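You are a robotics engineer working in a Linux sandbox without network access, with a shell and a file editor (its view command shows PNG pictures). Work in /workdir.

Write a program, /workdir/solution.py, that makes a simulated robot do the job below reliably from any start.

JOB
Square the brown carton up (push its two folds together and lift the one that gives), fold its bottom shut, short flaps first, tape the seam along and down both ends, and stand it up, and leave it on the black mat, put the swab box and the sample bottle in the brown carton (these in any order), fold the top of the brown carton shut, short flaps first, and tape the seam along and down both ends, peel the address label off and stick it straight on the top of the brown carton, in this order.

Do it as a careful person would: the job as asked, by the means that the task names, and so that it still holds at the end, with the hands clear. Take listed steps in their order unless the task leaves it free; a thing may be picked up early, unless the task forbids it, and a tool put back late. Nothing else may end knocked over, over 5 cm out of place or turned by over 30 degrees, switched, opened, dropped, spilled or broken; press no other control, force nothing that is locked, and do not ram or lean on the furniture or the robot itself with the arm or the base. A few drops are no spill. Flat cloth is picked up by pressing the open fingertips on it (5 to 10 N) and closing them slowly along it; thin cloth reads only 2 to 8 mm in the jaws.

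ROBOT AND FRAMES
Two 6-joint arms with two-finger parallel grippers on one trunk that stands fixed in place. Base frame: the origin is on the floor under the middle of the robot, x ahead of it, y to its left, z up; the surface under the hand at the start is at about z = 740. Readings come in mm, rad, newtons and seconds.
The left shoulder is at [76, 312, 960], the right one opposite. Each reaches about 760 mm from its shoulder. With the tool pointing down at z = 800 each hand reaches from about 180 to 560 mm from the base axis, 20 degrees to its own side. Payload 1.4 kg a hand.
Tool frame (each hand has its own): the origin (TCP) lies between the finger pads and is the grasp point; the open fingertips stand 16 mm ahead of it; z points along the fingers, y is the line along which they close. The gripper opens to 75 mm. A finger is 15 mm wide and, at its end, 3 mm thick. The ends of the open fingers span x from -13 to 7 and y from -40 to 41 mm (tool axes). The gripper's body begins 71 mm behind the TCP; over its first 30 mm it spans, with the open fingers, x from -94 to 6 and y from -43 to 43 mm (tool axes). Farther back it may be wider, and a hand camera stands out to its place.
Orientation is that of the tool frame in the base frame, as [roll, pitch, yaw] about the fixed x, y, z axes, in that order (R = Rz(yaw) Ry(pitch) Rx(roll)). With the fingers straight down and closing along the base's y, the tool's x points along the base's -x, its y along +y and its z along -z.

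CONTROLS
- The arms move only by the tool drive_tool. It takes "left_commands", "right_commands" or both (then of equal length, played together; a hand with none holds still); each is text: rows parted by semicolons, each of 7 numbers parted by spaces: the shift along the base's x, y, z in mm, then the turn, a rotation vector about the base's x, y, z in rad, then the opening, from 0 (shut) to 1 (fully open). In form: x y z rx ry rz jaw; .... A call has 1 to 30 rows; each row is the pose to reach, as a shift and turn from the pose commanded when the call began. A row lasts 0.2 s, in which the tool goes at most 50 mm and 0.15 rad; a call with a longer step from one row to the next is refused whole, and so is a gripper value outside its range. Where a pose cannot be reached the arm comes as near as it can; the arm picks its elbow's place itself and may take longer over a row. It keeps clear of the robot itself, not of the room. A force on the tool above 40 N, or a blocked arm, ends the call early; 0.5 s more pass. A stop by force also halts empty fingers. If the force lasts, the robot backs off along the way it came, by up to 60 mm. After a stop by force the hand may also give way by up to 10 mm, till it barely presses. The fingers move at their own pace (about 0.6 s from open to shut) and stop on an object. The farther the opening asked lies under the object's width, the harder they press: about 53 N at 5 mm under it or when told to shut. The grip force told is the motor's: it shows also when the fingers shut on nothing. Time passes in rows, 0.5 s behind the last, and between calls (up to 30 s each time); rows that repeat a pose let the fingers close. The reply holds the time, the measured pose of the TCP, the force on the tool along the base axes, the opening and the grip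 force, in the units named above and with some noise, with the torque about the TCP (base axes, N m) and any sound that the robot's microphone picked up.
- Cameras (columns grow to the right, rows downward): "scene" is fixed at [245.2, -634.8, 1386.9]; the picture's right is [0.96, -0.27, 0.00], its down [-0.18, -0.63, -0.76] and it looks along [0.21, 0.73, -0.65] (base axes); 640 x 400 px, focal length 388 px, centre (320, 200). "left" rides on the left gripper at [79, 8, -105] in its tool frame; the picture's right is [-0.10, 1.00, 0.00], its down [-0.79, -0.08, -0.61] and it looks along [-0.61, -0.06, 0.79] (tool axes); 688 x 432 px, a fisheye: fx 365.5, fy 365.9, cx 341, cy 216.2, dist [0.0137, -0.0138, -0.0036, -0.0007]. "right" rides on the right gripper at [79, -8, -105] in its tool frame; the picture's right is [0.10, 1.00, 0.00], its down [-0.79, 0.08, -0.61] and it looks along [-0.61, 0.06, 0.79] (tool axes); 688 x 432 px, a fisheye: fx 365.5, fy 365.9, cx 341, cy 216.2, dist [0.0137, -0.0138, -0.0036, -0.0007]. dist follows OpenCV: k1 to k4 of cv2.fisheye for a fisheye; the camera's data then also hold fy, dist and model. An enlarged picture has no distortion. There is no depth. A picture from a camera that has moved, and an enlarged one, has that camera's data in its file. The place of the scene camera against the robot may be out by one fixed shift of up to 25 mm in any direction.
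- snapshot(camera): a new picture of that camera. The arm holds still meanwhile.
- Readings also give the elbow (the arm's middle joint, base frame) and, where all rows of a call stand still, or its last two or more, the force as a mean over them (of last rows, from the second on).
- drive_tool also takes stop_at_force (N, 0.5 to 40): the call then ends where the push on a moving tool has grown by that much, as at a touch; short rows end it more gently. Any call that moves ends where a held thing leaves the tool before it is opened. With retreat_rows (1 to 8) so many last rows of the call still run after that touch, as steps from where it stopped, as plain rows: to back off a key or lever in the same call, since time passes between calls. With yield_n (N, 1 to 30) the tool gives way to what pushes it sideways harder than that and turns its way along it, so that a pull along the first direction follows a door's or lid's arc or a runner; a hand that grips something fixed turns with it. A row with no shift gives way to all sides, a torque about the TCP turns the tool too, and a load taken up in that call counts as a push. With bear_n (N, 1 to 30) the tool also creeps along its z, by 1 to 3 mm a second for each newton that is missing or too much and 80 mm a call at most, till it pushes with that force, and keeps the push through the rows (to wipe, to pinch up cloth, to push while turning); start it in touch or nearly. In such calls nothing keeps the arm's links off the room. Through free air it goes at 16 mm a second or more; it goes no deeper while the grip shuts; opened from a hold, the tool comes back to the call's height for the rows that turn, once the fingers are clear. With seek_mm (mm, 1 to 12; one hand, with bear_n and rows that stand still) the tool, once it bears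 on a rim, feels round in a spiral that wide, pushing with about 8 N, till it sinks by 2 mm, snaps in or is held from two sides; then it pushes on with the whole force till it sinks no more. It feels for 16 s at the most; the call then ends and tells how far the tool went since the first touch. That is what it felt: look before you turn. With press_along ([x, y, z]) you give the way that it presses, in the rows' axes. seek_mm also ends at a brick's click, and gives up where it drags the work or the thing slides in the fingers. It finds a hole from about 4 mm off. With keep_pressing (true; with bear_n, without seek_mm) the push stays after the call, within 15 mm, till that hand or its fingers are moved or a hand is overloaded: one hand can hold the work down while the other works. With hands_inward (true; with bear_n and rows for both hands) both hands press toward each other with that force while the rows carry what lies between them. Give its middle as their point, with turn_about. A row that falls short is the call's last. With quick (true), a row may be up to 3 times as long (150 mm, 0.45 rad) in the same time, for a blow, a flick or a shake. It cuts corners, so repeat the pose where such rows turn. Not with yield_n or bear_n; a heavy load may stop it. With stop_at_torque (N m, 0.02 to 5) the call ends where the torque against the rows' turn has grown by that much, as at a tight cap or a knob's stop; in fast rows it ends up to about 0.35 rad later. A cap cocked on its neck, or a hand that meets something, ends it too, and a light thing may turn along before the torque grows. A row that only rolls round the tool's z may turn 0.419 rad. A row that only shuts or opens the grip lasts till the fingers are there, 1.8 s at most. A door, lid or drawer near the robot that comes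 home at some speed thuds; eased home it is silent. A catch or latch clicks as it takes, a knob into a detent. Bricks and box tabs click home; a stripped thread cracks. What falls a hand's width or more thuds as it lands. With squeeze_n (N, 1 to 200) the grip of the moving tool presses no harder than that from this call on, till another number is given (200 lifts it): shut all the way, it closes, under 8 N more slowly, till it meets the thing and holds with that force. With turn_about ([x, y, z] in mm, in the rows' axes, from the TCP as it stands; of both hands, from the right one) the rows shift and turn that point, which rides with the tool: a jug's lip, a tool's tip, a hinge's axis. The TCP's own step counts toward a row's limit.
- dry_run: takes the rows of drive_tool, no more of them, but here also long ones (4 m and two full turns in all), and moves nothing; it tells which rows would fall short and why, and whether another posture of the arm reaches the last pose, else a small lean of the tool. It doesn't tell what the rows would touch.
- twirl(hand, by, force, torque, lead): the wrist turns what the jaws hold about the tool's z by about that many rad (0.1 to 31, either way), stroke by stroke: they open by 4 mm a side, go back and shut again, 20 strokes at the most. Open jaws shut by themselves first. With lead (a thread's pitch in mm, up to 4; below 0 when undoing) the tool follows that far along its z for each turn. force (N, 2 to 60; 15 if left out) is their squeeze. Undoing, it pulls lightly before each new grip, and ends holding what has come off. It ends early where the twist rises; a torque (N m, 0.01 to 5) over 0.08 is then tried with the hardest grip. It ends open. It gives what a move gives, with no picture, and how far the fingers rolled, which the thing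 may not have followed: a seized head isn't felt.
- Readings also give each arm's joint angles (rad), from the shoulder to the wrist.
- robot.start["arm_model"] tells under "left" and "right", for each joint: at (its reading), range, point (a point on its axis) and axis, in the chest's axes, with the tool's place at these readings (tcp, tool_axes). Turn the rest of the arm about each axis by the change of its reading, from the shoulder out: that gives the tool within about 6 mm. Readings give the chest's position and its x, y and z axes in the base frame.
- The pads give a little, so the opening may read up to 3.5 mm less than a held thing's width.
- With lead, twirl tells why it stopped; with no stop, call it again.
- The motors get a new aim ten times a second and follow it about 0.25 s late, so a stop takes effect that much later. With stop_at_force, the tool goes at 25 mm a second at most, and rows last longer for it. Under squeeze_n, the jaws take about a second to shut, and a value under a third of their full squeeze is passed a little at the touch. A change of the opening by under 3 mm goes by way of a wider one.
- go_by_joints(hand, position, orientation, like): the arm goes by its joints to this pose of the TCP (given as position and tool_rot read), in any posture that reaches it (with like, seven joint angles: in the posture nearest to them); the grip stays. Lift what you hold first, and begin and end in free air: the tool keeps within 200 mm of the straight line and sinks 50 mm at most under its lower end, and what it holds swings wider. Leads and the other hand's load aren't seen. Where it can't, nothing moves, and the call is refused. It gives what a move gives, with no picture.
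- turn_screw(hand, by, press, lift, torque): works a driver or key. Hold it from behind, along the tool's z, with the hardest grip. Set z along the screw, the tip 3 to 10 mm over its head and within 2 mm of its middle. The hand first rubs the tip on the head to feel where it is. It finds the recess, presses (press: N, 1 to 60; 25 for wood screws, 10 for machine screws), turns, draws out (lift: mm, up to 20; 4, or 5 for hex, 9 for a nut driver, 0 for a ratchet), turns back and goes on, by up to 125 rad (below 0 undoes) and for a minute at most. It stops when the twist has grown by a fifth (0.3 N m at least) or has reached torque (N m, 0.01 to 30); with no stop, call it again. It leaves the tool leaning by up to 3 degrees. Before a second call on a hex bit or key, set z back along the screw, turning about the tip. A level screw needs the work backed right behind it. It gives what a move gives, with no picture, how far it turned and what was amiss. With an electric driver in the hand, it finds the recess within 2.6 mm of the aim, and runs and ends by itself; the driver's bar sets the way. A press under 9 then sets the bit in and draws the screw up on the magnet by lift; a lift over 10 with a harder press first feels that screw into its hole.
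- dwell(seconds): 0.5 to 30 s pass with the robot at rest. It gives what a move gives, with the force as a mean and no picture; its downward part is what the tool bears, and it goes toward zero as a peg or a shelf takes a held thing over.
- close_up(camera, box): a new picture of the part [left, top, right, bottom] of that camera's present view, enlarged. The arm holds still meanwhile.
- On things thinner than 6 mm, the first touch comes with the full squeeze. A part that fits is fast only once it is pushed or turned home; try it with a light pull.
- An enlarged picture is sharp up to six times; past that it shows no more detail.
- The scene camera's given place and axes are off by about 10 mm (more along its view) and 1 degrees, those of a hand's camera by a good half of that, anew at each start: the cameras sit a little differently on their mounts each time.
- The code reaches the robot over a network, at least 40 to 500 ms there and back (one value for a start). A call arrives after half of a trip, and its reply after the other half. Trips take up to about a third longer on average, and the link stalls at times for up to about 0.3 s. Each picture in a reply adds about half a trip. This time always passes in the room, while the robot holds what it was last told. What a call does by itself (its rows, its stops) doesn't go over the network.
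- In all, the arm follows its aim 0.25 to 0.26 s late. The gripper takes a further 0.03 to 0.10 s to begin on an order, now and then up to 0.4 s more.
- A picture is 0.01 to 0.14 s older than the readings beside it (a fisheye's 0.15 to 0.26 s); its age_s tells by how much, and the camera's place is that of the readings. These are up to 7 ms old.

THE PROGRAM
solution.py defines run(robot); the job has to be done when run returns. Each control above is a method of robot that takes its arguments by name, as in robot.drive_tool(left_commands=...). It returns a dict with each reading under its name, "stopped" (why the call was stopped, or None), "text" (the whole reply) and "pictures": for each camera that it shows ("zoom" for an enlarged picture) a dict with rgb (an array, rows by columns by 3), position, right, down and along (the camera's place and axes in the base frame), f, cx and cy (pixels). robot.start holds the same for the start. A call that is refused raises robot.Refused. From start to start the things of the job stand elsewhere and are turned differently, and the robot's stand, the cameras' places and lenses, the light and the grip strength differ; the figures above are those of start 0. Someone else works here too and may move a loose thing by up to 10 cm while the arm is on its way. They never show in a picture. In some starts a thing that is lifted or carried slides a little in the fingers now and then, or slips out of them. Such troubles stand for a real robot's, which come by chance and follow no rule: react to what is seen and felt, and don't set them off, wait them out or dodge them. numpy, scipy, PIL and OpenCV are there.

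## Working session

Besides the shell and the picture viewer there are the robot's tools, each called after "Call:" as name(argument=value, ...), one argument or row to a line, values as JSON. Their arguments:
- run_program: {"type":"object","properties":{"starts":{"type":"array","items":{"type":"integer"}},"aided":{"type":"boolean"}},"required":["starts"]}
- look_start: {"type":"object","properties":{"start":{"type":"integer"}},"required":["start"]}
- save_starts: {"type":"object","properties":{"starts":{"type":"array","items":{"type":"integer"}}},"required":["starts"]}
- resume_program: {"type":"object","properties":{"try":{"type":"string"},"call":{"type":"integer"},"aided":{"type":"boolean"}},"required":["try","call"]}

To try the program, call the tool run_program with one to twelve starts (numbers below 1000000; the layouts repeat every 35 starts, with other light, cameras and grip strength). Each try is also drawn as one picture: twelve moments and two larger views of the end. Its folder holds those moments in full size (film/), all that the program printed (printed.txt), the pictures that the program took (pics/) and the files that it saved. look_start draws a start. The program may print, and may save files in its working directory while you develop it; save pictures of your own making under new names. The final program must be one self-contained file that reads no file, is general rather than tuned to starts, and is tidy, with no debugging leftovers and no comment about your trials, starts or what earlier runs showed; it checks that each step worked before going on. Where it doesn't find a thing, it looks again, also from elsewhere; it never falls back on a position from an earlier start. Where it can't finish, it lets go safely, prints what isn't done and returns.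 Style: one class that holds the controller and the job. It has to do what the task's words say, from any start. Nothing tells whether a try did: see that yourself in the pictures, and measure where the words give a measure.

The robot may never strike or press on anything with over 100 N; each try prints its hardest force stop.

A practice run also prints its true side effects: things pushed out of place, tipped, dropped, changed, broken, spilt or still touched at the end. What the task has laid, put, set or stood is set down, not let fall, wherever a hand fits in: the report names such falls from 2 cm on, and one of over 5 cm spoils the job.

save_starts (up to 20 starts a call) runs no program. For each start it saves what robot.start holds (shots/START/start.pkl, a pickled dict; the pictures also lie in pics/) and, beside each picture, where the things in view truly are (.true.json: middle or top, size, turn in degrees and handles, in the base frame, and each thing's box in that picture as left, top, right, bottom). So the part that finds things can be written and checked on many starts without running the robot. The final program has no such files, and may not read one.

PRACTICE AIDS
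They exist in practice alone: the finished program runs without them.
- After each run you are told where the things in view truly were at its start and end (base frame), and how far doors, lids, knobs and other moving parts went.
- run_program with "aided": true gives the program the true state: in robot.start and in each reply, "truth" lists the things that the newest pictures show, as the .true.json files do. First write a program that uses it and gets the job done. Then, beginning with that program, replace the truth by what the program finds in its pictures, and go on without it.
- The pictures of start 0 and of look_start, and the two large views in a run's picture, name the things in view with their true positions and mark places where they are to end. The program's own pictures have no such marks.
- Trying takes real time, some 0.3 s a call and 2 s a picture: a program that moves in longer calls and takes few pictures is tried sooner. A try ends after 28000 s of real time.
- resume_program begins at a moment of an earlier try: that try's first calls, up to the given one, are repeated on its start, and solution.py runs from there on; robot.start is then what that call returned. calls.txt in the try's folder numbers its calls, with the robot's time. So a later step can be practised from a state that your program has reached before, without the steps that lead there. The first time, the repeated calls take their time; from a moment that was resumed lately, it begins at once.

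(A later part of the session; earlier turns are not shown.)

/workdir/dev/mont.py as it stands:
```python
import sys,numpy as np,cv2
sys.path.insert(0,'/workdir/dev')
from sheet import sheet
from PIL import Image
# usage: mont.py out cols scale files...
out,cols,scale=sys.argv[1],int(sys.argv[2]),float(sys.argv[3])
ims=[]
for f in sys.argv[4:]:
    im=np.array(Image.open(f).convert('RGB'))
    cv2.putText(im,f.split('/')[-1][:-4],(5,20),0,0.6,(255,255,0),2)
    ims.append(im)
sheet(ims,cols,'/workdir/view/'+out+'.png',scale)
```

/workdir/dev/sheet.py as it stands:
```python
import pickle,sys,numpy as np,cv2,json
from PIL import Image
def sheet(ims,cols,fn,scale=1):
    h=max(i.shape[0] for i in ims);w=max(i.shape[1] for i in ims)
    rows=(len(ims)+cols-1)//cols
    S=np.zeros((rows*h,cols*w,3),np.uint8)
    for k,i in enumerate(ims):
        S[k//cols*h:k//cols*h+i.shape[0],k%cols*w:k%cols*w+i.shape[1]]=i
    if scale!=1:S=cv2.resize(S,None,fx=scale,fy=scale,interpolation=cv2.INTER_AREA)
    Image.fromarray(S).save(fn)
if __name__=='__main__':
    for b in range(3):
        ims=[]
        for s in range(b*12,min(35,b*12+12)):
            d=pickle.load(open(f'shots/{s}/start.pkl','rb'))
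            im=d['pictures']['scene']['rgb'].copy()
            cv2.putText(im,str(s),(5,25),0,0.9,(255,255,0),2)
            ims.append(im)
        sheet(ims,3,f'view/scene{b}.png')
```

View /workdir/view/a.png

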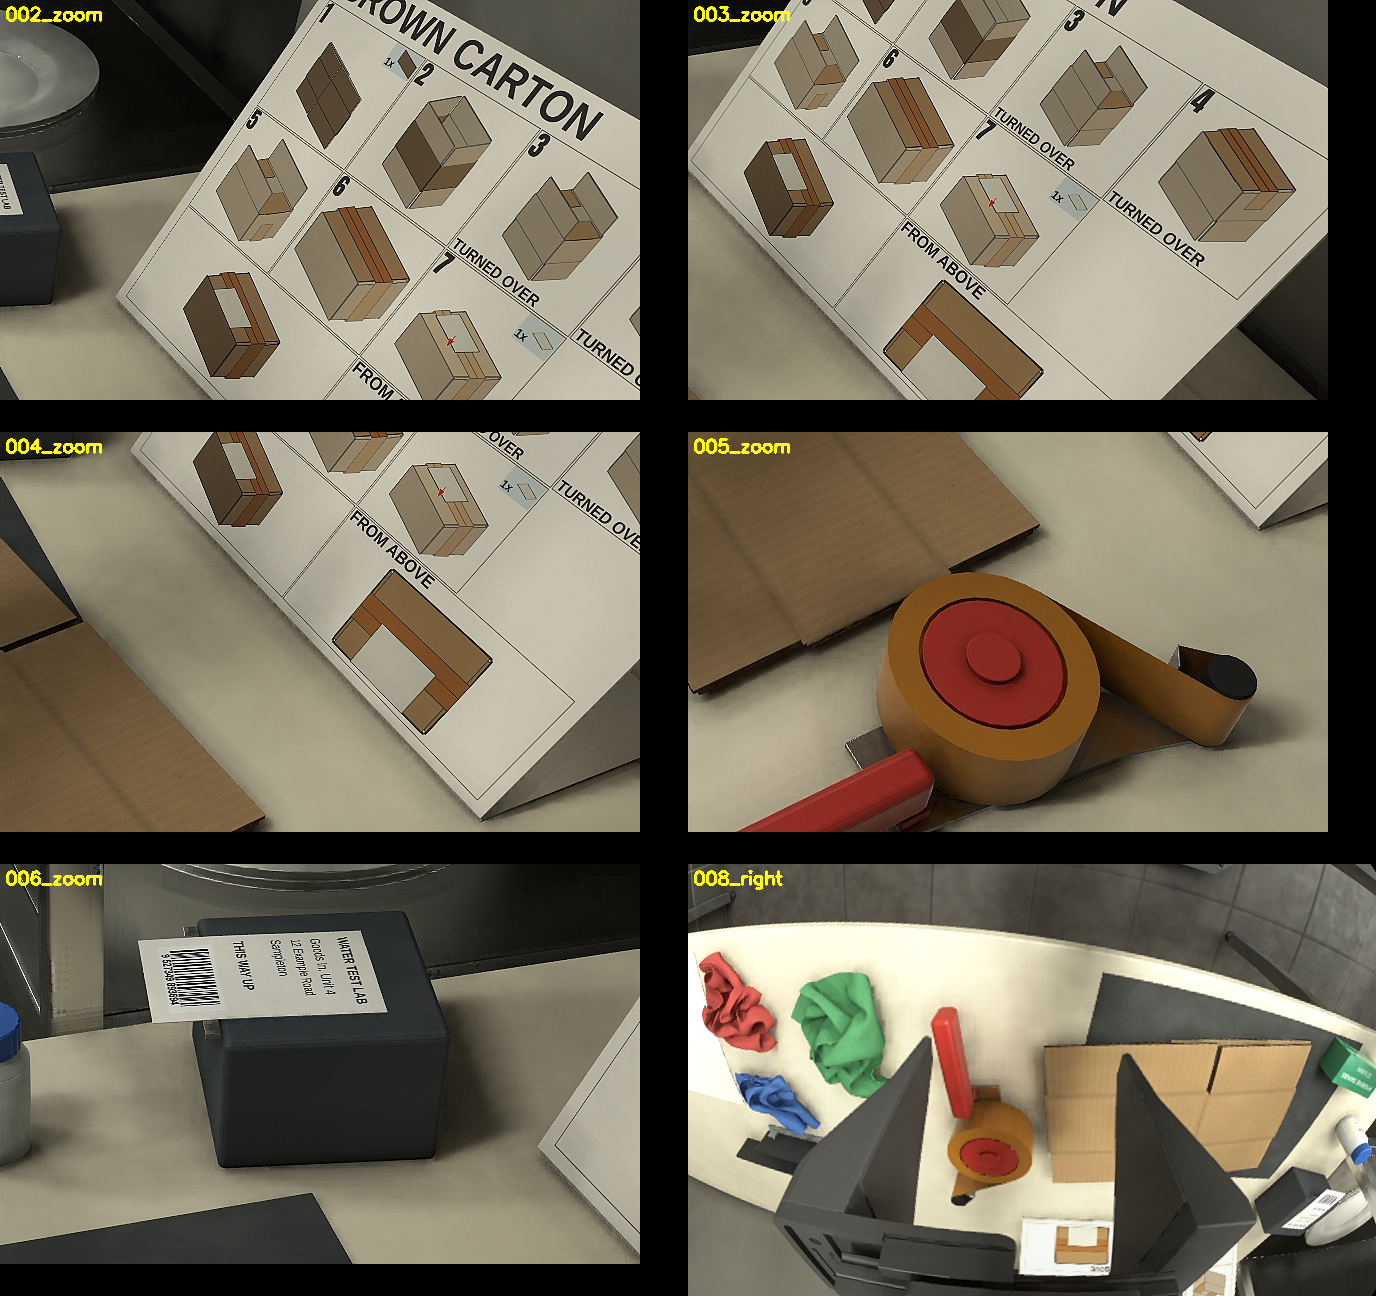

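View /workdir/runs/004_start12/film.png

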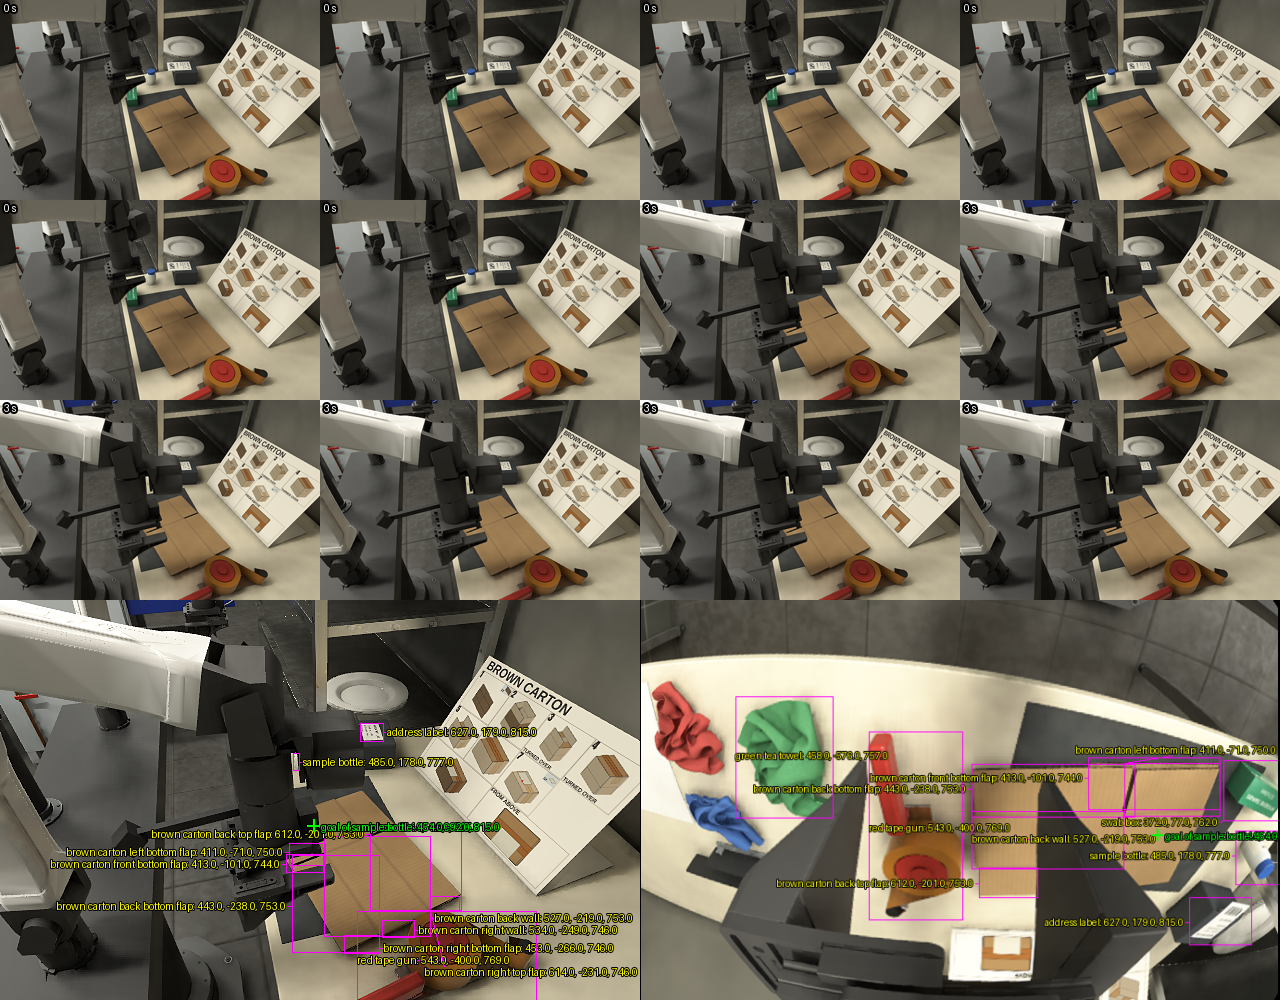

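```bash
cd /workdir; cat > dev/lib.py <<'E'
import numpy as np, math, pickle, os, cv2
from scipy.spatial.transform import Rotation as Rot
np.set_printoptions(precision=1,suppress=True,linewidth=170)
A=lambda *a: np.array(a,float)
def unit(v):
    v=np.asarray(v,float); return v/np.linalg.norm(v)
def rv(v): return Rot.from_rotvec(np.asarray(v,float)).as_matrix()
def logR(R): return Rot.from_matrix(R).as_rotvec()
def rx(d): return rv([math.radians(d),0,0])
def ry(d): return rv([0,math.radians(d),0])
def rz(d): return rv([0,0,math.radians(d)])
DOWN=np.diag([-1.,1,-1])
def frame(z,x=None,y=None):
    z=unit(z)
    if x is not None:
        x=np.asarray(x,float); x=unit(x-z*(x@z)); y=np.cross(z,x)
    else:
        y=np.asarray(y,float); y=unit(y-z*(y@z)); x=np.cross(y,z)
    return np.c_[x,y,z]
H=('left','right')
class Kin:
    def __init__(s,m,chest=A(0,0,960)):
        k=[0,1,3,4,5,6]
        s.at=np.array(m['at'])[k]; s.lim=np.array(m['range'])[k]
        s.pt=np.array(m['point'])[k]+chest; s.ax=np.array([unit(m['axis'][i]) for i in k])
        s.tcp=np.array(m['tcp'])+chest
        s.R=Rot.from_matrix(np.array(m['tool_axes']).T).as_matrix()
    def fk(s,q,full=False):
        R=np.eye(3);t=np.zeros(3);P=[];X=[]
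        for i in range(6):
            P.append(R@s.pt[i]+t);X.append(R@s.ax[i])
            a=s.ax[i];th=q[i]-s.at[i]
            K=np.array([[0,-a[2],a[1]],[a[2],0,-a[0]],[-a[1],a[0],0]])
            Q=np.eye(3)+math.sin(th)*K+(1-math.cos(th))*K@K
            t=t+R@(s.pt[i]-Q@s.pt[i]);R=R@Q
        p=R@s.tcp+t;R=R@s.R
        if full: return p,R,np.array(P),np.array(X)
        return p,R
    def ik(s,p,R,q0=None,n=60):
        q=np.array(s.at if q0 is None else q0,float)
        for _ in range(n):
            pp,RR,P,X=s.fk(q,True)
            e=np.r_[p-pp,200*logR(R@RR.T)]
            if np.linalg.norm(e)<0.2:break
            J=np.r_[np.cross(X,pp-P).T,200*X.T]
            d=np.linalg.solve(J.T@J+100*np.eye(6),J.T@e)
            d*=min(1,0.4/(np.abs(d).max()+1e-9))
            q=np.clip(q+d,s.lim[:,0],s.lim[:,1])
        return q,np.linalg.norm(e)
    def margin(s,q): return np.minimum(q-s.lim[:,0],s.lim[:,1]-q)
class Dev:
    def __init__(s,robot,state=None):
        s.robot=robot; s.r=dict(robot.start); s.n=0; s.T={}
        if state:
            d=pickle.load(open(state,'rb')); s.__dict__.update(d)
        else:
            s.kin={h:Kin(robot.start['arm_model'][h]) for h in H}
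            s.cmd={h:s.pose(h) for h in H}; s.jaw={h:1.0 for h in H}
        s.upd(robot.start)
    def save(s,name='end'):
        pickle.dump({k:v for k,v in s.__dict__.items() if k!='robot'},open(name+'.pkl','wb'))
        print('SAVED',name,'call',s.n)
    def upd(s,r):
        for k,v in r.items():
            if k not in('pictures',): s.r[k]=v
        s.seen=set()
        for t in r.get('truth',[]) or []:
            s.T[t['name']]=t; s.seen.add(t['name'])
        return r
    def call(s,name,**kw):
        s.n+=1
        r=s.upd(getattr(s.robot,name)(**kw))
        known=('time','left_','right_','chest','left joints allow','right joints allow','taken')
        for l in r['text'].split('\n'):
            if l and not l.startswith(known) and 'times; it has' not in l: print('   [%d] %s'%(s.n,l))
        return r
    def pose(s,h):
        return np.array(s.r[h+'_position']),Rot.from_euler('xyz',s.r[h+'_tool_rot']).as_matrix()
    def q(s,h): return np.array(s.r[h+'_joint angles'])[[0,1,3,4,5,6]]
    def F(s,h): return np.array(s.r[h+'_ft_force'])
    def show(s,h,tag=''):
        p,R=s.pose(h)
        print('%s[%d t%.1f] %s p%s lag%s dR%s F%s M%s w%.1f g%.0f q%s'%(tag,s.n,s.r['time'],h[0],p,p-s.cmd[h][0],np.degrees(logR(R@s.cmd[h][1].T)),s.F(h),np.round(s.r[h+'_ft_torque'],2).tolist(),s.r[h+'_width'],s.r[h+'_gripper_force'],np.round(s.q(h),2).tolist()))
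    def go(s,left=None,right=None,v=35,w=0.12,hold=0,**kw):
        """left/right: list of waypoints (p,R,jaw); None entries keep"""
        way={h:x for h,x in(('left',left),('right',right)) if x is not None}
        for h in way:
            if isinstance(way[h],tuple): way[h]=[way[h]]
        N=max(len(x) for x in way.values())
        rows={h:[] for h in way}; cur={h:(s.cmd[h][0],s.cmd[h][1],s.jaw[h]) for h in way}
        for i in range(N):
            nxt={};n=1
            for h in way:
                x=way[h][min(i,len(way[h])-1)]; x=tuple(x)+(None,)*(3-len(x))
                nxt[h]=tuple(cur[h][k] if x[k] is None else (np.asarray(x[k],float) if k<2 else x[k]) for k in range(3))
                n=max(n,math.ceil(np.linalg.norm(nxt[h][0]-cur[h][0])/v-1e-6),math.ceil(np.linalg.norm(logR(nxt[h][1]@cur[h][1].T))/w-1e-6))
            for h in way:
                d=logR(nxt[h][1]@cur[h][1].T)
                for k in range(1,n+1):
                    f=k/n
                    rows[h].append((cur[h][0]+f*(nxt[h][0]-cur[h][0]),rv(f*d)@cur[h][1],cur[h][2]+f*(nxt[h][2]-cur[h][2])))
            cur=nxt
        for h in way: rows[h]+= [rows[h][-1]]*hold
        M=len(rows[h]); i=0
        while i<M:
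            j=min(M,i+30)
            for h in way:
                for k in range(i,j):
                    if np.linalg.norm(logR(rows[h][k][1]@s.cmd[h][1].T))>2.9: j=k;break
            a={}
            for h in way:
                p0,R0=s.cmd[h]
                a[h+'_commands']=';'.join('%.2f %.2f %.2f %.4f %.4f %.4f %.3f'%(*(p-p0),*logR(R@R0.T),jw) for p,R,jw in rows[h][i:j])
            r=s.call('drive_tool',**a,**kw)
            for h in way:
                s.cmd[h]=rows[h][j-1][:2]; s.jaw[h]=rows[h][j-1][2]
            if r['stopped']:
                print('   STOPPED',r['stopped'])
                for h in way: s.cmd[h]=s.pose(h)
                return r
            i=j
        return r
    def snap(s,cam='scene'):
        return s.call('snapshot',camera=cam)['pictures'][cam]
    def zoom(s,cam,box):
        return s.call('close_up',camera=cam,box=[int(b) for b in box])['pictures']['zoom']
    def zoomat(s,p,rad=150):
        c=s.scene; d=np.asarray(p)-c['position']; z=d@c['along']
        u=c['cx']+c['f']*(d@c['right'])/z; v=c['cy']+c['f']*(d@c['down'])/z; r=c['f']*rad/z
        return s.zoom('scene',[max(0,u-1.6*r),max(0,v-r),min(640,u+1.6*r),min(400,v+r)])
    def carton(s,tag=''):
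        o=[]
        for n,t in s.T.items():
            if n.startswith('brown carton ') and 'now' in t:
                w=n.split()[2:]; o.append(''.join(x[0] for x in w).upper()+('=' if n in s.seen else '~')+'%d'%t['now'])
        t=s.T.get('brown carton')
        print(tag,'carton',(t['centre'],t['yaw'],t['tilt'],'' if 'brown carton' in s.seen else 'OLD') if t else None,' '.join(sorted(o)))
    def thing(s,n):
        print(n,{k:v for k,v in s.T.get(n,{}).items() if k not in('name','box')},'' if n in s.seen else 'OLD')
E
cat > solution.py <<'E'
import sys; sys.path.insert(0,'/workdir/dev')
from lib import *
def run(robot):
    d=Dev(robot); d.scene={k:v for k,v in robot.start['pictures']['scene'].items() if k!='rgb'}
    for h in H:
        d.show(h); p,R=d.kin[h].fk(d.q(h)); print(p,np.degrees(logR(R@d.pose(h)[1].T)))
    P=A(400,-150,900)
    d.go(right=(P,DOWN)); d.show('right')
    d.zoomat(P+A(0,0,70),130)
    d.go(right=(P,rz(-15)@DOWN,0)); d.show('right')
    d.zoomat(P+A(0,0,70),130); d.snap('right')
    d.go(right=(P,rz(75)@DOWN,0)); d.show('right')
    d.zoomat(P+A(0,0,70),130)
    d.go(right=(P,None,1)); d.show('right')
    d.zoomat(P+A(0,0,70),130)
    d.go(right=(P,rz(-60)@DOWN,1)); d.show('right')
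    d.zoomat(P+A(0,0,70),130)
    for p in [(400,-150,1000),(400,-150,850),(500,-150,850),(300,-150,850),(400,-250,850),(400,-50,850),(400,-50,855),(400,-50,860),(400,-50,865),(405,-50,865),(410,-50,865),(415,-50,865)]:
        d.go(right=(A(*p),DOWN,1)); d.show('right')
        p,R=d.kin['right'].fk(d.q('right')); print('    fk',p-d.pose('right')[0],np.degrees(logR(R@d.pose('right')[1].T)))
    d.call('dwell',seconds=3); d.show('right')
    d.thing('red tape gun')
    d.go(right=(A(470,-310,950),ry(30)@DOWN,1)); d.show('right'); d.snap('right')
    d.go(right=(A(520,-310,900),ry(20)@DOWN,1)); d.show('right'); d.snap('right');d.thing('red tape gun')
    d.go(right=(A(400,-310,900),ry(20)@DOWN,1)); d.show('right'); d.snap('right')
E
```

```text
(no output)
```

Call:
run_program(
  starts=[3],
  aided=true,
)

```text
start 3: the program ran to its end; ended at 41 s after 30 calls; force stops 0; side effects: none; picture: runs/005_start3/film.png
truly, at the start (base frame, mm): brown carton middle [380.0, 70.0, 744.0], turned -90.0 degrees; black mat top [385.0, 0.0, 742.0], turned -90.0 degrees; swab box middle [307.0, 259.0, 760.0], turned 50.0 degrees; brown carton inside top [335.0, 70.0, 815.0], turned -90.0 degrees; sample bottle middle [425.0, 329.0, 777.0], turned 29.0 degrees; address label middle [540.0, 275.0, 815.0], turned -90.0 degrees; brown carton back bottom flap middle [294.0, -70.0, 753.0], turned to 0.0 degrees (shut 90.0, open 0.0); brown carton front bottom flap middle [294.0, 70.0, 744.0], turned to 0.0 degrees (shut 90.0, open 0.0); brown carton right bottom flap middle [298.0, -100.0, 746.0], turned to -0.0 degrees (shut 90.0, open 0.0); brown carton left bottom flap middle [298.0, 100.0, 750.0], turned to 0.0 degrees (shut 90.0, open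 0.0); brown carton back wall middle [380.0, -70.0, 753.0], turned to 178.0 degrees (shut 90.0, open 0.0); brown carton right wall middle [380.0, -100.0, 746.0], turned to 2.0 degrees (shut 90.0, open 0.0); brown carton left wall middle [380.0, 100.0, 750.0], turned to 2.0 degrees (shut 90.0, open 0.0); brown carton back top flap middle [466.0, -70.0, 753.0], turned to 0.0 degrees (shut 90.0, open 0.0); brown carton left top flap middle [462.0, 100.0, 750.0], turned to 0.0 degrees (shut 90.0, open 0.0); brown carton right top flap middle [462.0, -100.0, 746.0], turned to -0.0 degrees (shut 90.0, open 0.0)
truly, at the end (base frame, mm): brown carton middle [380.0, 70.0, 744.0], turned -90.0 degrees; black mat top [385.0, 0.0, 742.0], turned -90.0 degrees; swab box middle [307.0, 259.0, 760.0], turned 50.0 degrees; brown carton inside top [335.0, 70.0, 815.0], turned -90.0 degrees; sample bottle middle [425.0, 329.0, 777.0], turned 29.0 degrees; address label middle [540.0, 275.0, 815.0], turned -90.0 degrees; brown carton right wall middle [380.0, -100.0, 746.0], turned to 2.0 degrees (shut 90.0, open 0.0); brown carton back wall middle [380.0, -70.0, 753.0], turned to 178.0 degrees (shut 90.0, open 0.0); brown carton right bottom flap middle [298.0, -100.0, 746.0], turned to -0.0 degrees (shut 90.0, open 0.0); brown carton back bottom flap middle [294.0, -70.0, 753.0], turned to 0.0 degrees (shut 90.0, open 0.0); brown carton right top flap middle [462.0, -100.0, 746.0], turned to -0.0 degrees (shut 90.0, open 0.0); brown carton back top flap middle [466.0, -70.0, 753.0], turned to 0.0 degrees (shut 90.0, open 0.0); red tape gun middle [414.0, -296.0, 769.0], turned 10.0 degrees; brown carton front bottom flap middle [294.0, 70.0, 744.0], turned to 0.0 degrees (shut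 90.0, open 0.0); brown carton front top flap middle [466.0, 70.0, 744.0], turned to 0.0 degrees (shut 90.0, open 0.0); brown carton left bottom flap middle [298.0, 100.0, 750.0], turned to 0.0 degrees (shut 90.0, open 0.0)
truly, parts that move: brown carton back bottom flap turns from 90 (shut) to 0 (open) degrees: 0 at the start, 0 to 0 on the way, 0 at the end; brown carton front bottom flap turns from 90 (shut) to 0 (open) degrees: 0 at the start, 0 to 0 on the way, 0 at the end; brown carton right bottom flap turns from 90 (shut) to 0 (open) degrees: -0 at the start, -0 to -0 on the way, -0 at the end; brown carton left bottom flap turns from 90 (shut) to 0 (open) degrees: 0 at the start, 0 to 0 on the way, 0 at the end; brown carton back wall turns from 90 (shut) to 0 (open) degrees: 178 at the start, 178 to 178 on the way, 178 at the end; brown carton right wall turns from 90 (shut) to 0 (open) degrees: 2 at the start, 2 to 2 on the way, 2 at the end; brown carton left wall turns from 90 (shut) to 0 (open) degrees: 2 at the start, 2 to 2 on the way, 2 at the end; brown carton back top flap turns from 90 (shut) to 0 (open) degrees: 0 at the start, 0 to 0 on the way, 0 at the end
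-7.3] dR[ 0.4 -0.2 -3. ] F[-4.1 -3.5 -0.6] M[0.01, 0.03, 0.05] w75.0 g0 q[0.57, 0.8, 1.25, 1.08, 1.57, 0.62]
    fk [ 0.3 -0.6 -0.2] [ 0.  0. -0.]
[18 t27.2] r p[398.7 -49.9 845.8] lag[-1.3  0.1 -9.2] dR[ 0.3 -0.  -3. ] F[-0.4 -0.1 -1.4] M[0.02, -0.02, -0.01] w75.0 g0 q[0.57, 0.8, 1.24, 1.1, 1.57, 0.62]
    fk [-0.1  0.3 -0.1] [-0.  -0.   0.1]
[19 t28.1] r p[398.9 -50.1 851.4] lag[-1.1 -0.1 -8.6] dR[ 0.4 -0.1 -3. ] F[-0.1  0.9 -1.5] M[0.04, -0.02, 0.01] w75.0 g0 q[0.57, 0.79, 1.23, 1.11, 1.57, 0.62]
    fk [ 0.2 -0.2  0.3] [-0.  0. -0.]
[20 t29.1] r p[399.  -49.5 856.9] lag[-1.   0.5 -8.1] dR[ 0.3 -0.1 -3. ] F[-2.6 -2.4 -1. ] M[0.04, -0.01, 0.04] w75.0 g0 q[0.57, 0.79, 1.21, 1.13, 1.57, 0.63]
    fk [-0.   0.2  0. ] [ 0.  0. -0.]
[21 t30.0] r p[403.9 -48.4 857.9] lag[-1.1  1.6 -7.1] dR[ 0.5 -0.3 -3.2] F[-2.9 -1.2  0.6] M[0.04, -0.01, -0.03] w75.0 g0 q[0.57, 0.81, 1.18, 1.14, 1.57, 0.62]
    fk [ 0.1 -0.3  0. ] [-0.1  0.  -0. ]
[22 t31.0] r p[409.2 -49.6 858.2] lag[-0.8  0.4 -6.8] dR[ 0.5 -0.3 -3.2] F[-2.7 -1.7  0. ] M[0.04, -0.01, -0.01] w75.0 g0 q[0.56, 0.82, 1.15, 1.16, 1.57, 0.62]
    fk [-0.3  0.2 -0.8] [-0.1  0.  -0. ]
[23 t31.9] r p[414.3 -49.7 858.4] lag[-0.7  0.3 -6.6] dR[ 0.5 -0.3 -3.2] F[-4.6 -1.8 -0.8] M[0.0, -0.03, -0.06] w75.0 g0 q[0.56, 0.84, 1.11, 1.18, 1.57, 0.61]
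    fk [ 0.1 -0.1 -0.3] [-0.1  0.  -0. ]
[24 t35.6] r p[414.5 -49.7 858.5] lag[-0.5  0.3 -6.5] dR[ 0.5 -0.3 -3.2] F[-2.9 -1.4  0. ] M[0.02, 0.02, 0.02] w75.0 g0 q[0.56, 0.84, 1.11, 1.18, 1.57, 0.61]
red tape gun {'centre': [414.0, -296.0, 769.0], 'size': [307.0, 125.0, 58.0], 'yaw': 10.0, 'tilt': 0, 'foot_top_z': [740.0, 798.0], 'handles': [[325.0, -329.0, 769.0]]} OLD
   [25] right hand out of reach, approached as far as the arm can: row 4 (row 4: joint 4 at its end (1 is at the shoulder); short by 29.0 mm and 0.052 rad)
[25 t37.2] r p[ 434.1 -153.5  891.1] lag[-35.9 156.5 -58.9] dR[ -1.4 -18.8  -3.2] F[-6.8 -2.5 -1.1] M[-0.04, -0.06, -0.01] w75.0 g0 q[0.31, 0.94, 0.85, 1.53, 1.51, 0.37]
[27 t38.9] r p[ 484.5 -153.4  842.5] lag[-35.5 156.6 -57.5] dR[ -0.5 -18.7  -3.5] F[0.2 0.5 1.3] M[0.02, 0.01, -0.04] w75.0 g0 q[0.3, 1.01, 0.88, 1.28, 1.56, 0.36]
red tape gun {'centre': [414.0, -296.0, 769.0], 'size': [307.0, 125.0, 58.0], 'yaw': 10.0, 'tilt': 0, 'foot_top_z': [740.0, 798.0], 'handles': [[325.0, -329.0, 769.0]]} 
[29 t40.9] r p[ 363.8 -154.5  840.3] lag[-36.2 155.5 -59.7] dR[ -0.5 -18.4  -3.2] F[-1.5 -1.9  0. ] M[0.0, -0.01, 0.01] w75.0 g0 q[0.38, 0.53, 1.72, 0.91, 1.56, 0.44]
```

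```bash
cd /workdir; head -32 runs/005_start3/printed.txt | cut -c1-220; python3 dev/mont.py a 2 1 runs/005_start3/pics/*zoom.png runs/005_start3/pics/005_right.png
```

```text
[0 t0.0] l p[313.  241.2 974.7] lag[0. 0. 0.] dR[0. 0. 0.] F[-0.6  0.1 -0.6] M[-0.03, 0.03, 0.02] w75.2 g0 q[0.2, 0.12, 1.72, 1.3, 1.57, 0.2]
[313.  241.1 974.6] [ 0.  0. -0.]
[0 t0.0] r p[272.8 -12.6 975.2] lag[0. 0. 0.] dR[0. 0. 0.] F[-0.4 -0.3  0.2] M[-0.01, 0.03, 0.03] w74.8 g0 q[0.84, 0.44, 1.3, 1.4, 1.57, 0.84]
[272.8 -12.6 975.4] [ 0.1 -0.1  0. ]
[1 t1.9] r p[ 398.  -149.2  900.5] lag[-2.   0.8  0.5] dR[-0.1 -0.2 -0.2] F[-1.   0.1  0.3] M[-0.01, 0.01, -0.01] w74.8 g0 q[0.38, 0.56, 1.41, 1.16, 1.57, 0.38]
[3 t3.6] r p[ 399.2 -150.2  899.7] lag[-0.8 -0.2 -0.3] dR[ 0.  -0.   0.1] F[4.5 1.9 1.5] M[-0.02, 0.03, 0.02] w0.1 g41 q[0.35, 0.55, 1.44, 1.15, 1.57, 0.61]
[6 t7.8] r p[ 399.5 -150.1  899.6] lag[-0.5 -0.1 -0.4] dR[-0.1  0.1 -0.1] F[4.5 1.9 0.4] M[-0.01, -0.03, -0.05] w0.1 g41 q[0.5, 0.53, 1.47, 1.14, 1.57, -0.8]
[8 t9.5] r p[ 400.  -149.9  899.6] lag[ 0.   0.1 -0.4] dR[-0.1  0.1 -0.2] F[ 0.7 -0.3  0. ] M[0.05, 0.02, 0.02] w75.0 g0 q[0.5, 0.53, 1.47, 1.14, 1.57, -0.8]
[10 t14.6] r p[ 399.6 -149.9  899.1] lag[-0.4  0.1 -0.9] dR[-0.2  0.3  0.4] F[2.1 1.8 1.2] M[-0.01, 0.03, 0.02] w75.0 g0 q[0.3, 0.45, 1.59, 1.1, 1.57, 1.34]
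   [12] right hand out of reach, approached as far as the arm can: row 9 (row 9: joint 4 at its end (1 is at the shoulder); short by 7.0 mm and 0.052 rad)
[12 t17.5] r p[ 400.5 -149.6  992.4] lag[ 0.5  0.4 -7.6] dR[ 0.3 -0.3 -3.3] F[-5.1 -2.1 -3.2] M[0.0, -0.02, -0.07] w75.0 g0 q[0.37, 0.57, 1.03, 1.53, 1.57, 0.42]
    fk [-0.2  0.1  0.1] [-0.  -0.1  0. ]
[13 t19.3] r p[ 400.  -149.9  844.6] lag[ 0.   0.1 -5.4] dR[ 0.3 -0.4 -3.2] F[0.9 0.  0.6] M[-0.04, 0.02, -0.02] w75.0 g0 q[0.37, 0.62, 1.55, 0.96, 1.57, 0.42]
    fk [-0.2  0.2  0. ] [-0.  0.  0.]
[14 t20.6] r p[ 499.  -151.8  843.8] lag[-1.  -1.8 -6.2] dR[ 0.1 -0.2 -3.3] F[-7.3 -1.9 -1.4] M[-0.01, -0.05, -0.01] w75.0 g0 q[0.29, 1.07, 0.76, 1.31, 1.57, 0.35]
    fk [0.5 0.2 0.3] [ 0.  -0.1 -0. ]
[15 t22.6] r p[ 300.9 -150.3  840.7] lag[ 0.9 -0.3 -9.3] dR[ 0.3 -0.3 -3. ] F[ 2.   1.5 -1. ] M[0.03, 0.01, -0.01] w75.0 g0 q[0.48, 0.32, 2.03, 0.78, 1.57, 0.53]
    fk [-0.2  0.1 -0. ] [ 0.1  0.1 -0. ]
[16 t24.3] r p[ 400.9 -252.2  842.4] lag[ 0.9 -2.2 -7.6] dR[ 0.  -0.4 -3.3] F[-4.1  0.1  0.7] M[0.0, 0.0, -0.05] w75.0 g0 q[0.12, 0.54, 1.69, 0.9, 1.57, 0.18]
    fk [ 0.2 -0.4  0.5] [-0.1 -0.  -0. ]
[17 t26.3] r p[399.2 -49.5 842.7] lag[-0.8  0.5 -7.3] dR[ 0.4 -0.2 -3. ] F[-4.1 -3.5 -0.6] M[0.01, 0.03, 0.05] w75.0 g0 q[0.57, 0.8, 1.25, 1.08, 1.57, 0.62]
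    fk [ 0.3 -0.6 -0.2] [ 0.  0. -0.]
[18 t27.2] r p[398.7 -49.9 845.8] lag[-1.3  0.1 -9.2] dR[ 0.3 -0.  -3. ] F[-0.4 -0.1 -1.4] M[0.02, -0.02, -0.01] w75.0 g0 q[0.57, 0.8, 1.24, 1.1, 1.57, 0.62]
    fk [-0.1  0.3 -0.1] [-0.  -0.   0.1]
[19 t28.1] r p[398.9 -50.1 851.4] lag[-1.1 -0.1 -8.6] dR[ 0.4 -0.1 -3. ] F[-0.1  0.9 -1.5] M[0.04, -0.02, 0.01] w75.0 g0 q[0.57, 0.79, 1.23, 1.11, 1.57, 0.62]
    fk [ 0.2 -0.2  0.3] [-0.  0. -0.]
[20 t29.1] r p[399.  -49.5 856.9] lag[-1.   0.5 -8.1] dR[ 0.3 -0.1 -3. ] F[-2.6 -2.4 -1. ] M[0.04, -0.01, 0.04] w75.0 g0 q[0.57, 0.79, 1.21, 1.13, 1.57, 0.63]
    fk [-0.   0.2  0. ] [ 0.  0. -0.]
[21 t30.0] r p[403.9 -48.4 857.9] lag[-1.1  1.6 -7.1] dR[ 0.5 -0.3 -3.2] F[-2.9 -1.2  0.6] M[0.04, -0.01, -0.03] w75.0 g0 q[0.57, 0.81, 1.18, 1.14, 1.57, 0.62]
    fk [ 0.1 -0.3  0. ] [-0.1  0.  -0. ]
[22 t31.0] r p[409.2 -49.6 858.2] lag[-0.8  0.4 -6.8] dR[ 0.5 -0.3 -3.2] F[-2.7 -1.7  0. ] M[0.04, -0.01, -0.01] w75.0 g0 q[0.56, 0.82, 1.15, 1.16, 1.57, 0.62]
    fk [-0.3  0.2 -0.8] [-0.1  0.  -0. ]
```

View /workdir/view/a.png

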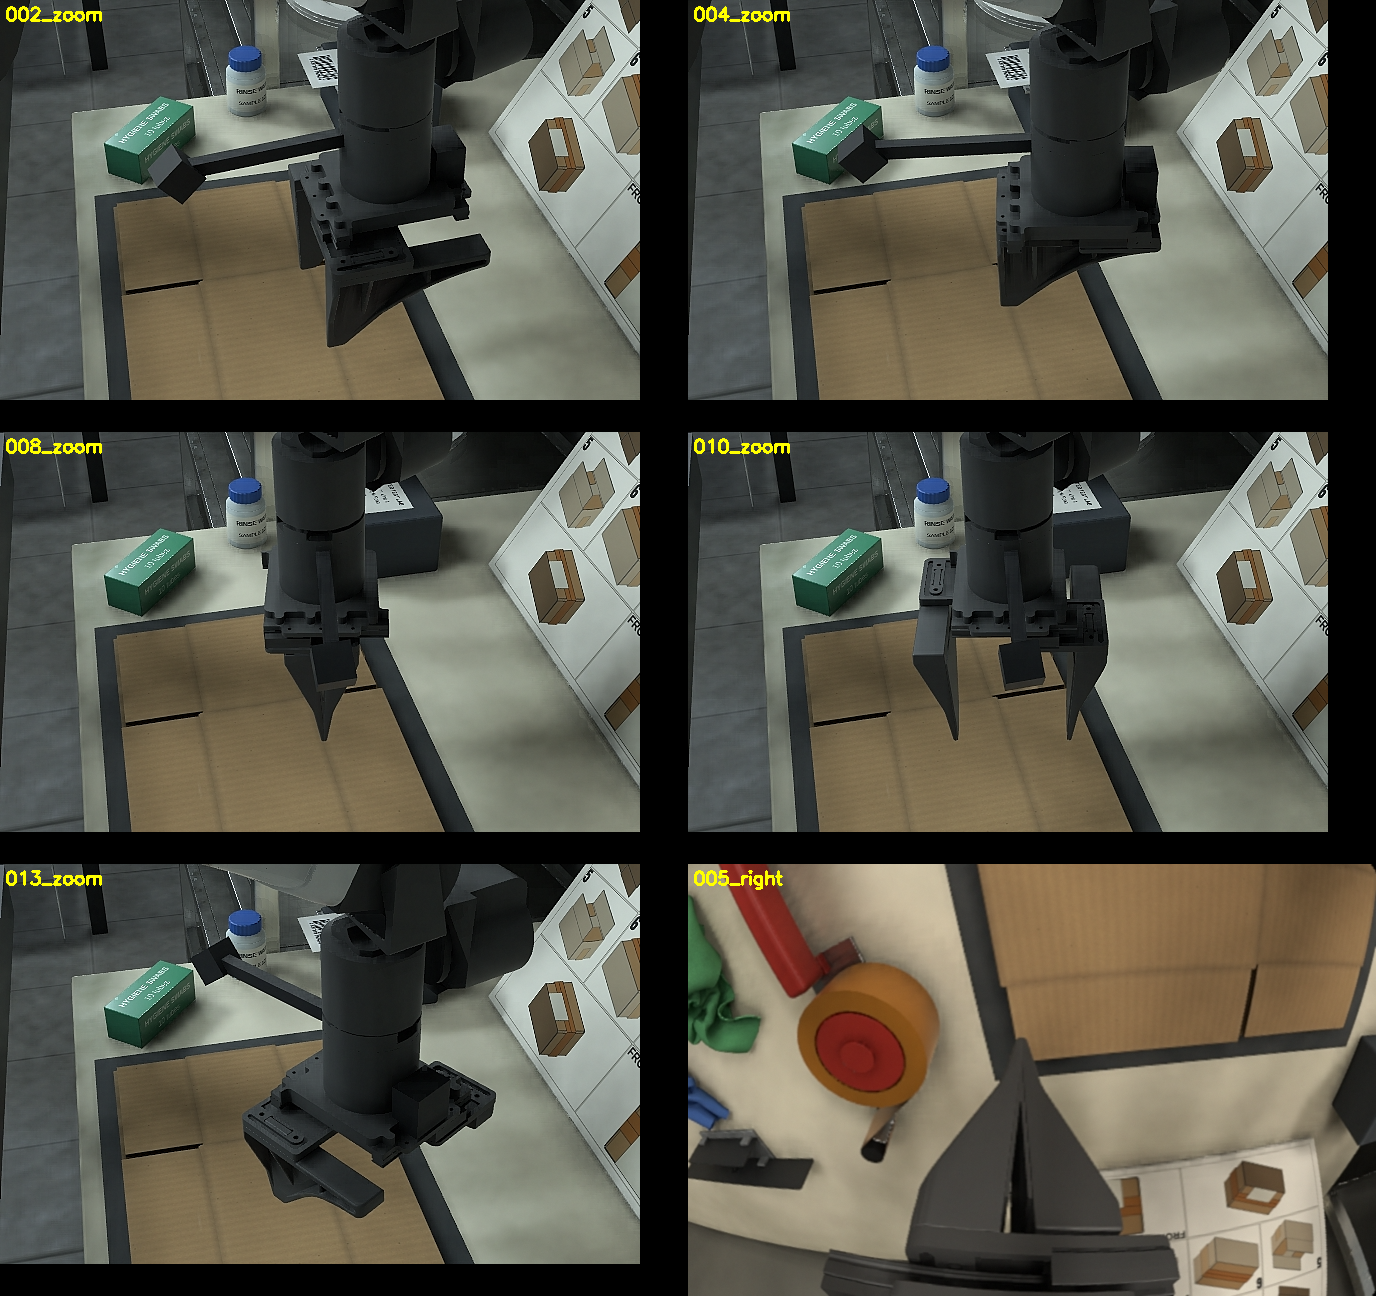

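```bash
cd /workdir; python3 - <<'E'
s=open('dev/lib.py').read()
s=s.replace("""            if r['stopped']:
                print""","""            if 'out of reach' in r['text'] and not r['stopped']: r['stopped']='reach'
            if r['stopped']:
                print""")
s=s.replace("""            s.cmd={h:s.pose(h) for h in H}; s.jaw""","""            s.scene={k:v for k,v in robot.start['pictures']['scene'].items() if k!='rgb'}
            s.cmd={h:s.pose(h) for h in H}; s.jaw""")
s+='''
def tip(p,R,jaw=None):
    return (np.asarray(p,float)-R@A(-3,0,16),R,jaw)
'''
open('dev/lib.py','w').write(s)
E
cat > solution.py <<'E'
import sys; sys.path.insert(0,'/workdir/dev')
from lib import *
def run(robot):
    d=Dev(robot)
    RL=rx(-10)@DOWN; RR=rx(40)@DOWN
    d.go(left=tip((380,190,800),RL,0),right=tip((380,-190,800),RR,0))
    d.go(left=tip((380,190,730),RL,0),v=5,stop_at_force=4); d.show('left')
    d.go(right=tip((380,-190,730),RR,0),v=5,stop_at_force=4); d.show('right')
    zl=(d.pose('left')[0]+d.pose('left')[1]@A(-3,0,16))[2]+2; zr=(d.pose('right')[0]+d.pose('right')[1]@A(-3,0,16))[2]+2
    print(zl,zr)
    d.go(left=tip((380,190,zl),RL,0),right=tip((380,-190,zr),RR,0));
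    d.go(left=tip((380,172,zl),RL,0),right=tip((380,-172,zr),RR,0),v=5); d.show('left');d.show('right');d.carton()
    d.zoomat(A(380,0,780),200)
    d.go(right=tip((380,-160,zr),RR,0),v=3); d.show('left');d.show('right');d.carton()
    for a in [5,10,20,40,60,80,90]:
        r=125
        d.go(right=tip((380,-30-r*math.cos(math.radians(a))-3*math.sin(math.radians(a)),zr+r*math.sin(math.radians(a))),RR,0),v=10); d.show('left');d.show('right');d.carton()
    d.zoomat(A(380,0,780),200)
    p=d.cmd['right'][0]
    d.go(right=(p+A(0,-60,10),),v=10); d.carton()
    for i in range(3):
        d.call('dwell',seconds=5); d.carton()
    d.zoomat(A(380,0,780),200)
    d.save()
E
```

```text
(no output)
```

Call:
run_program(
  starts=[3],
  aided=true,
)

```text
start 3: the program ran to its end; ended at 43 s after 20 calls; force stops 0; side effects: lab carton left is still touched; picture: runs/006_start3/film.png
truly, at the start (base frame, mm): brown carton middle [380.0, 70.0, 744.0], turned -90.0 degrees; black mat top [385.0, 0.0, 742.0], turned -90.0 degrees; swab box middle [307.0, 259.0, 760.0], turned 50.0 degrees; brown carton inside top [335.0, 70.0, 815.0], turned -90.0 degrees; sample bottle middle [425.0, 329.0, 777.0], turned 29.0 degrees; address label middle [540.0, 275.0, 815.0], turned -90.0 degrees; brown carton back bottom flap middle [294.0, -70.0, 753.0], turned to 0.0 degrees (shut 90.0, open 0.0); brown carton front bottom flap middle [294.0, 70.0, 744.0], turned to 0.0 degrees (shut 90.0, open 0.0); brown carton right bottom flap middle [298.0, -100.0, 746.0], turned to -0.0 degrees (shut 90.0, open 0.0); brown carton left bottom flap middle [298.0, 100.0, 750.0], turned to 0.0 degrees (shut 90.0, open 0.0); brown carton back wall middle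 [380.0, -70.0, 753.0], turned to 178.0 degrees (shut 90.0, open 0.0); brown carton right wall middle [380.0, -100.0, 746.0], turned to 2.0 degrees (shut 90.0, open 0.0); brown carton left wall middle [380.0, 100.0, 750.0], turned to 2.0 degrees (shut 90.0, open 0.0); brown carton back top flap middle [466.0, -70.0, 753.0], turned to 0.0 degrees (shut 90.0, open 0.0); brown carton left top flap middle [462.0, 100.0, 750.0], turned to 0.0 degrees (shut 90.0, open 0.0); brown carton right top flap middle [462.0, -100.0, 746.0], turned to -0.0 degrees (shut 90.0, open 0.0)
truly, at the end (base frame, mm): brown carton middle [380.0, 70.0, 744.0], turned -90.0 degrees; black mat top [385.0, 0.0, 742.0], turned -90.0 degrees; swab box middle [307.0, 259.0, 760.0], turned 50.0 degrees; brown carton inside top [335.0, 70.0, 815.0], turned -90.0 degrees; sample bottle middle [425.0, 329.0, 777.0], turned 29.0 degrees; address label middle [540.0, 275.0, 815.0], turned -90.0 degrees; brown carton left wall middle [380.0, 100.0, 750.0], turned to 2.0 degrees (shut 90.0, open 0.0); brown carton left bottom flap middle [298.0, 100.0, 750.0], turned to 0.0 degrees (shut 90.0, open 0.0); brown carton left top flap middle [462.0, 100.0, 750.0], turned to 0.0 degrees (shut 90.0, open 0.0); brown carton front bottom flap middle [294.0, 70.0, 744.0], turned to 0.0 degrees (shut 90.0, open 0.0); brown carton front top flap middle [466.0, 70.0, 744.0], turned to 0.0 degrees (shut 90.0, open 0.0); brown carton back wall middle [380.0, -70.0, 753.0], turned to 178.0 degrees (shut 90.0, open 0.0); brown carton right wall middle [380.0, -100.0, 746.0], turned to 2.0 degrees (shut 90.0, open 0.0); brown carton back bottom flap middle [294.0, -70.0, 753.0], turned to 0.0 degrees (shut 90.0, open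 0.0); brown carton right bottom flap middle [298.0, -100.0, 746.0], turned to -0.0 degrees (shut 90.0, open 0.0); brown carton back top flap middle [466.0, -70.0, 753.0], turned to 0.0 degrees (shut 90.0, open 0.0)
truly, parts that move: brown carton back bottom flap turns from 90 (shut) to 0 (open) degrees: 0 at the start, 0 to 0 on the way, 0 at the end; brown carton front bottom flap turns from 90 (shut) to 0 (open) degrees: 0 at the start, 0 to 0 on the way, 0 at the end; brown carton right bottom flap turns from 90 (shut) to 0 (open) degrees: -0 at the start, -0 to -0 on the way, -0 at the end; brown carton left bottom flap turns from 90 (shut) to 0 (open) degrees: 0 at the start, 0 to 0 on the way, 0 at the end; brown carton back wall turns from 90 (shut) to 0 (open) degrees: 178 at the start, 178 to 178 on the way, 178 at the end; brown carton right wall turns from 90 (shut) to 0 (open) degrees: 2 at the start, 2 to 2 on the way, 2 at the end; brown carton left wall turns from 90 (shut) to 0 (open) degrees: 2 at the start, 2 to 2 on the way, 2 at the end; brown carton back top flap turns from 90 (shut) to 0 (open) degrees: 0 at the start, 0 to 0 on the way, 0 at the end
.03, -0.02] w0.2 g40 q[0.26, 0.66, 1.88, 0.55, 1.4, 0.26]
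[10 t16.3] r p[ 376.3 -160.2  821.9] lag[-0.7 -1.4 -1.6] dR[-0.3 -0.1  0.2] F[ 0.2  0.  -1.9] M[0.01, -0.01, 0.06] w0.2 g40 q[0.09, 0.56, 1.93, 0.57, 0.88, 0.12]
 carton ([380.0, 70.0, 744.0], -90.0, 0, '') BBF=0 BTF~0 BW=178 FBF=0 FTF=0 LBF=0 LTF=0 LW=2 RBF=0 RTF=0 RW=2
[11 t18.1] l p[376.1 174.5 760.5] lag[-0.9 -0.3  0.2] dR[ 0.1 -0.1 -0.3] F[-1.8  0.8  0.7] M[0.01, 0.0, 0.01] w0.2 g41 q[0.26, 0.66, 1.88, 0.55, 1.4, 0.26]
[11 t18.1] r p[ 377.5 -139.7  858.9] lag[ 0.5 -1.7 -2.2] dR[-0.6 -0.2  0.2] F[-0.4  0.  -2.3] M[0.03, -0.04, 0.0] w0.2 g40 q[0.15, 0.48, 1.88, 0.65, 0.89, 0.19]
 carton ([380.0, 70.0, 744.0], -90.0, 0, '') BBF=0 BTF~0 BW=178 FBF=0 FTF=0 LBF=0 LTF=0 LW=2 RBF=0 RTF=0 RW=2
[12 t19.8] l p[376.1 174.5 760.5] lag[-0.9 -0.3  0.2] dR[ 0.1 -0.1 -0.3] F[-0.6  0.1 -0.3] M[-0.01, 0.03, -0.02] w0.2 g40 q[0.26, 0.66, 1.88, 0.55, 1.4, 0.26]
[12 t19.8] r p[ 377.9 -107.6  886.5] lag[ 0.9 -2.2 -2.5] dR[-0.6 -0.1  0.2] F[-0.3 -0.3 -0.7] M[0.03, -0.01, 0.02] w0.2 g40 q[0.24, 0.44, 1.83, 0.69, 0.91, 0.3]
 carton ([380.0, 70.0, 744.0], -90.0, 0, '') BBF=0 BTF~0 BW=178 FBF=0 FTF=0 LBF=0 LTF=0 LW=2 RBF=0 RTF=0 RW=2
[13 t21.6] l p[376.  174.6 760.5] lag[-1.  -0.2  0.2] dR[ 0.1 -0.1 -0.3] F[-0.5  0.3  0.2] M[-0.01, 0.01, -0.03] w0.2 g40 q[0.26, 0.66, 1.88, 0.55, 1.4, 0.26]
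[13 t21.6] r p[377.3 -66.8 902.4] lag[ 0.3 -1.9 -1.5] dR[-0.6 -0.1  0.2] F[-1.3 -1.3  0. ] M[0.0, 0.07, 0.03] w0.2 g40 q[0.34, 0.44, 1.77, 0.67, 0.93, 0.42]
 carton ([380.0, 70.0, 744.0], -90.0, 0, '') BBF=0 BTF=0 BW=178 FBF=0 FTF=0 LBF=0 LTF=0 LW=2 RBF=0 RTF~0 RW=2
[14 t22.9] l p[376.  174.5 760.5] lag[-1.  -0.3  0.2] dR[ 0.1 -0.1 -0.3] F[-1.  -0.5  0.3] M[-0.04, -0.01, -0.02] w0.2 g41 q[0.26, 0.66, 1.88, 0.55, 1.4, 0.26]
[14 t22.9] r p[377.5 -45.3 905.3] lag[ 0.5 -2.  -0.5] dR[-0.6 -0.1  0.2] F[-3.3 -2.  -0.1] M[-0.02, 0.0, -0.01] w0.2 g40 q[0.39, 0.45, 1.74, 0.65, 0.94, 0.48]
 carton ([380.0, 70.0, 744.0], -90.0, 0, '') BBF=0 BTF=0 BW=178 FBF=0 FTF=0 LBF=0 LTF=0 LW=2 RBF=0 RTF~0 RW=2
 carton ([380.0, 70.0, 744.0], -90.0, 0, '') BBF=0 BTF=0 BW=178 FBF=0 FTF=0 LBF=0 LTF=0 LW=2 RBF=0 RTF~0 RW=2
 carton ([380.0, 70.0, 744.0], -90.0, 0, '') BBF=0 BTF=0 BW=178 FBF=0 FTF=0 LBF=0 LTF=0 LW=2 RBF=0 RTF~0 RW=2
 carton ([380.0, 70.0, 744.0], -90.0, 0, '') BBF=0 BTF=0 BW=178 FBF=0 FTF=0 LBF=0 LTF=0 LW=2 RBF=0 RTF~0 RW=2
 carton ([380.0, 70.0, 744.0], -90.0, 0, '') BBF=0 BTF=0 BW=178 FBF=0 FTF=0 LBF=0 LTF=0 LW=2 RBF=0 RTF~0 RW=2
SAVED end call 20
```

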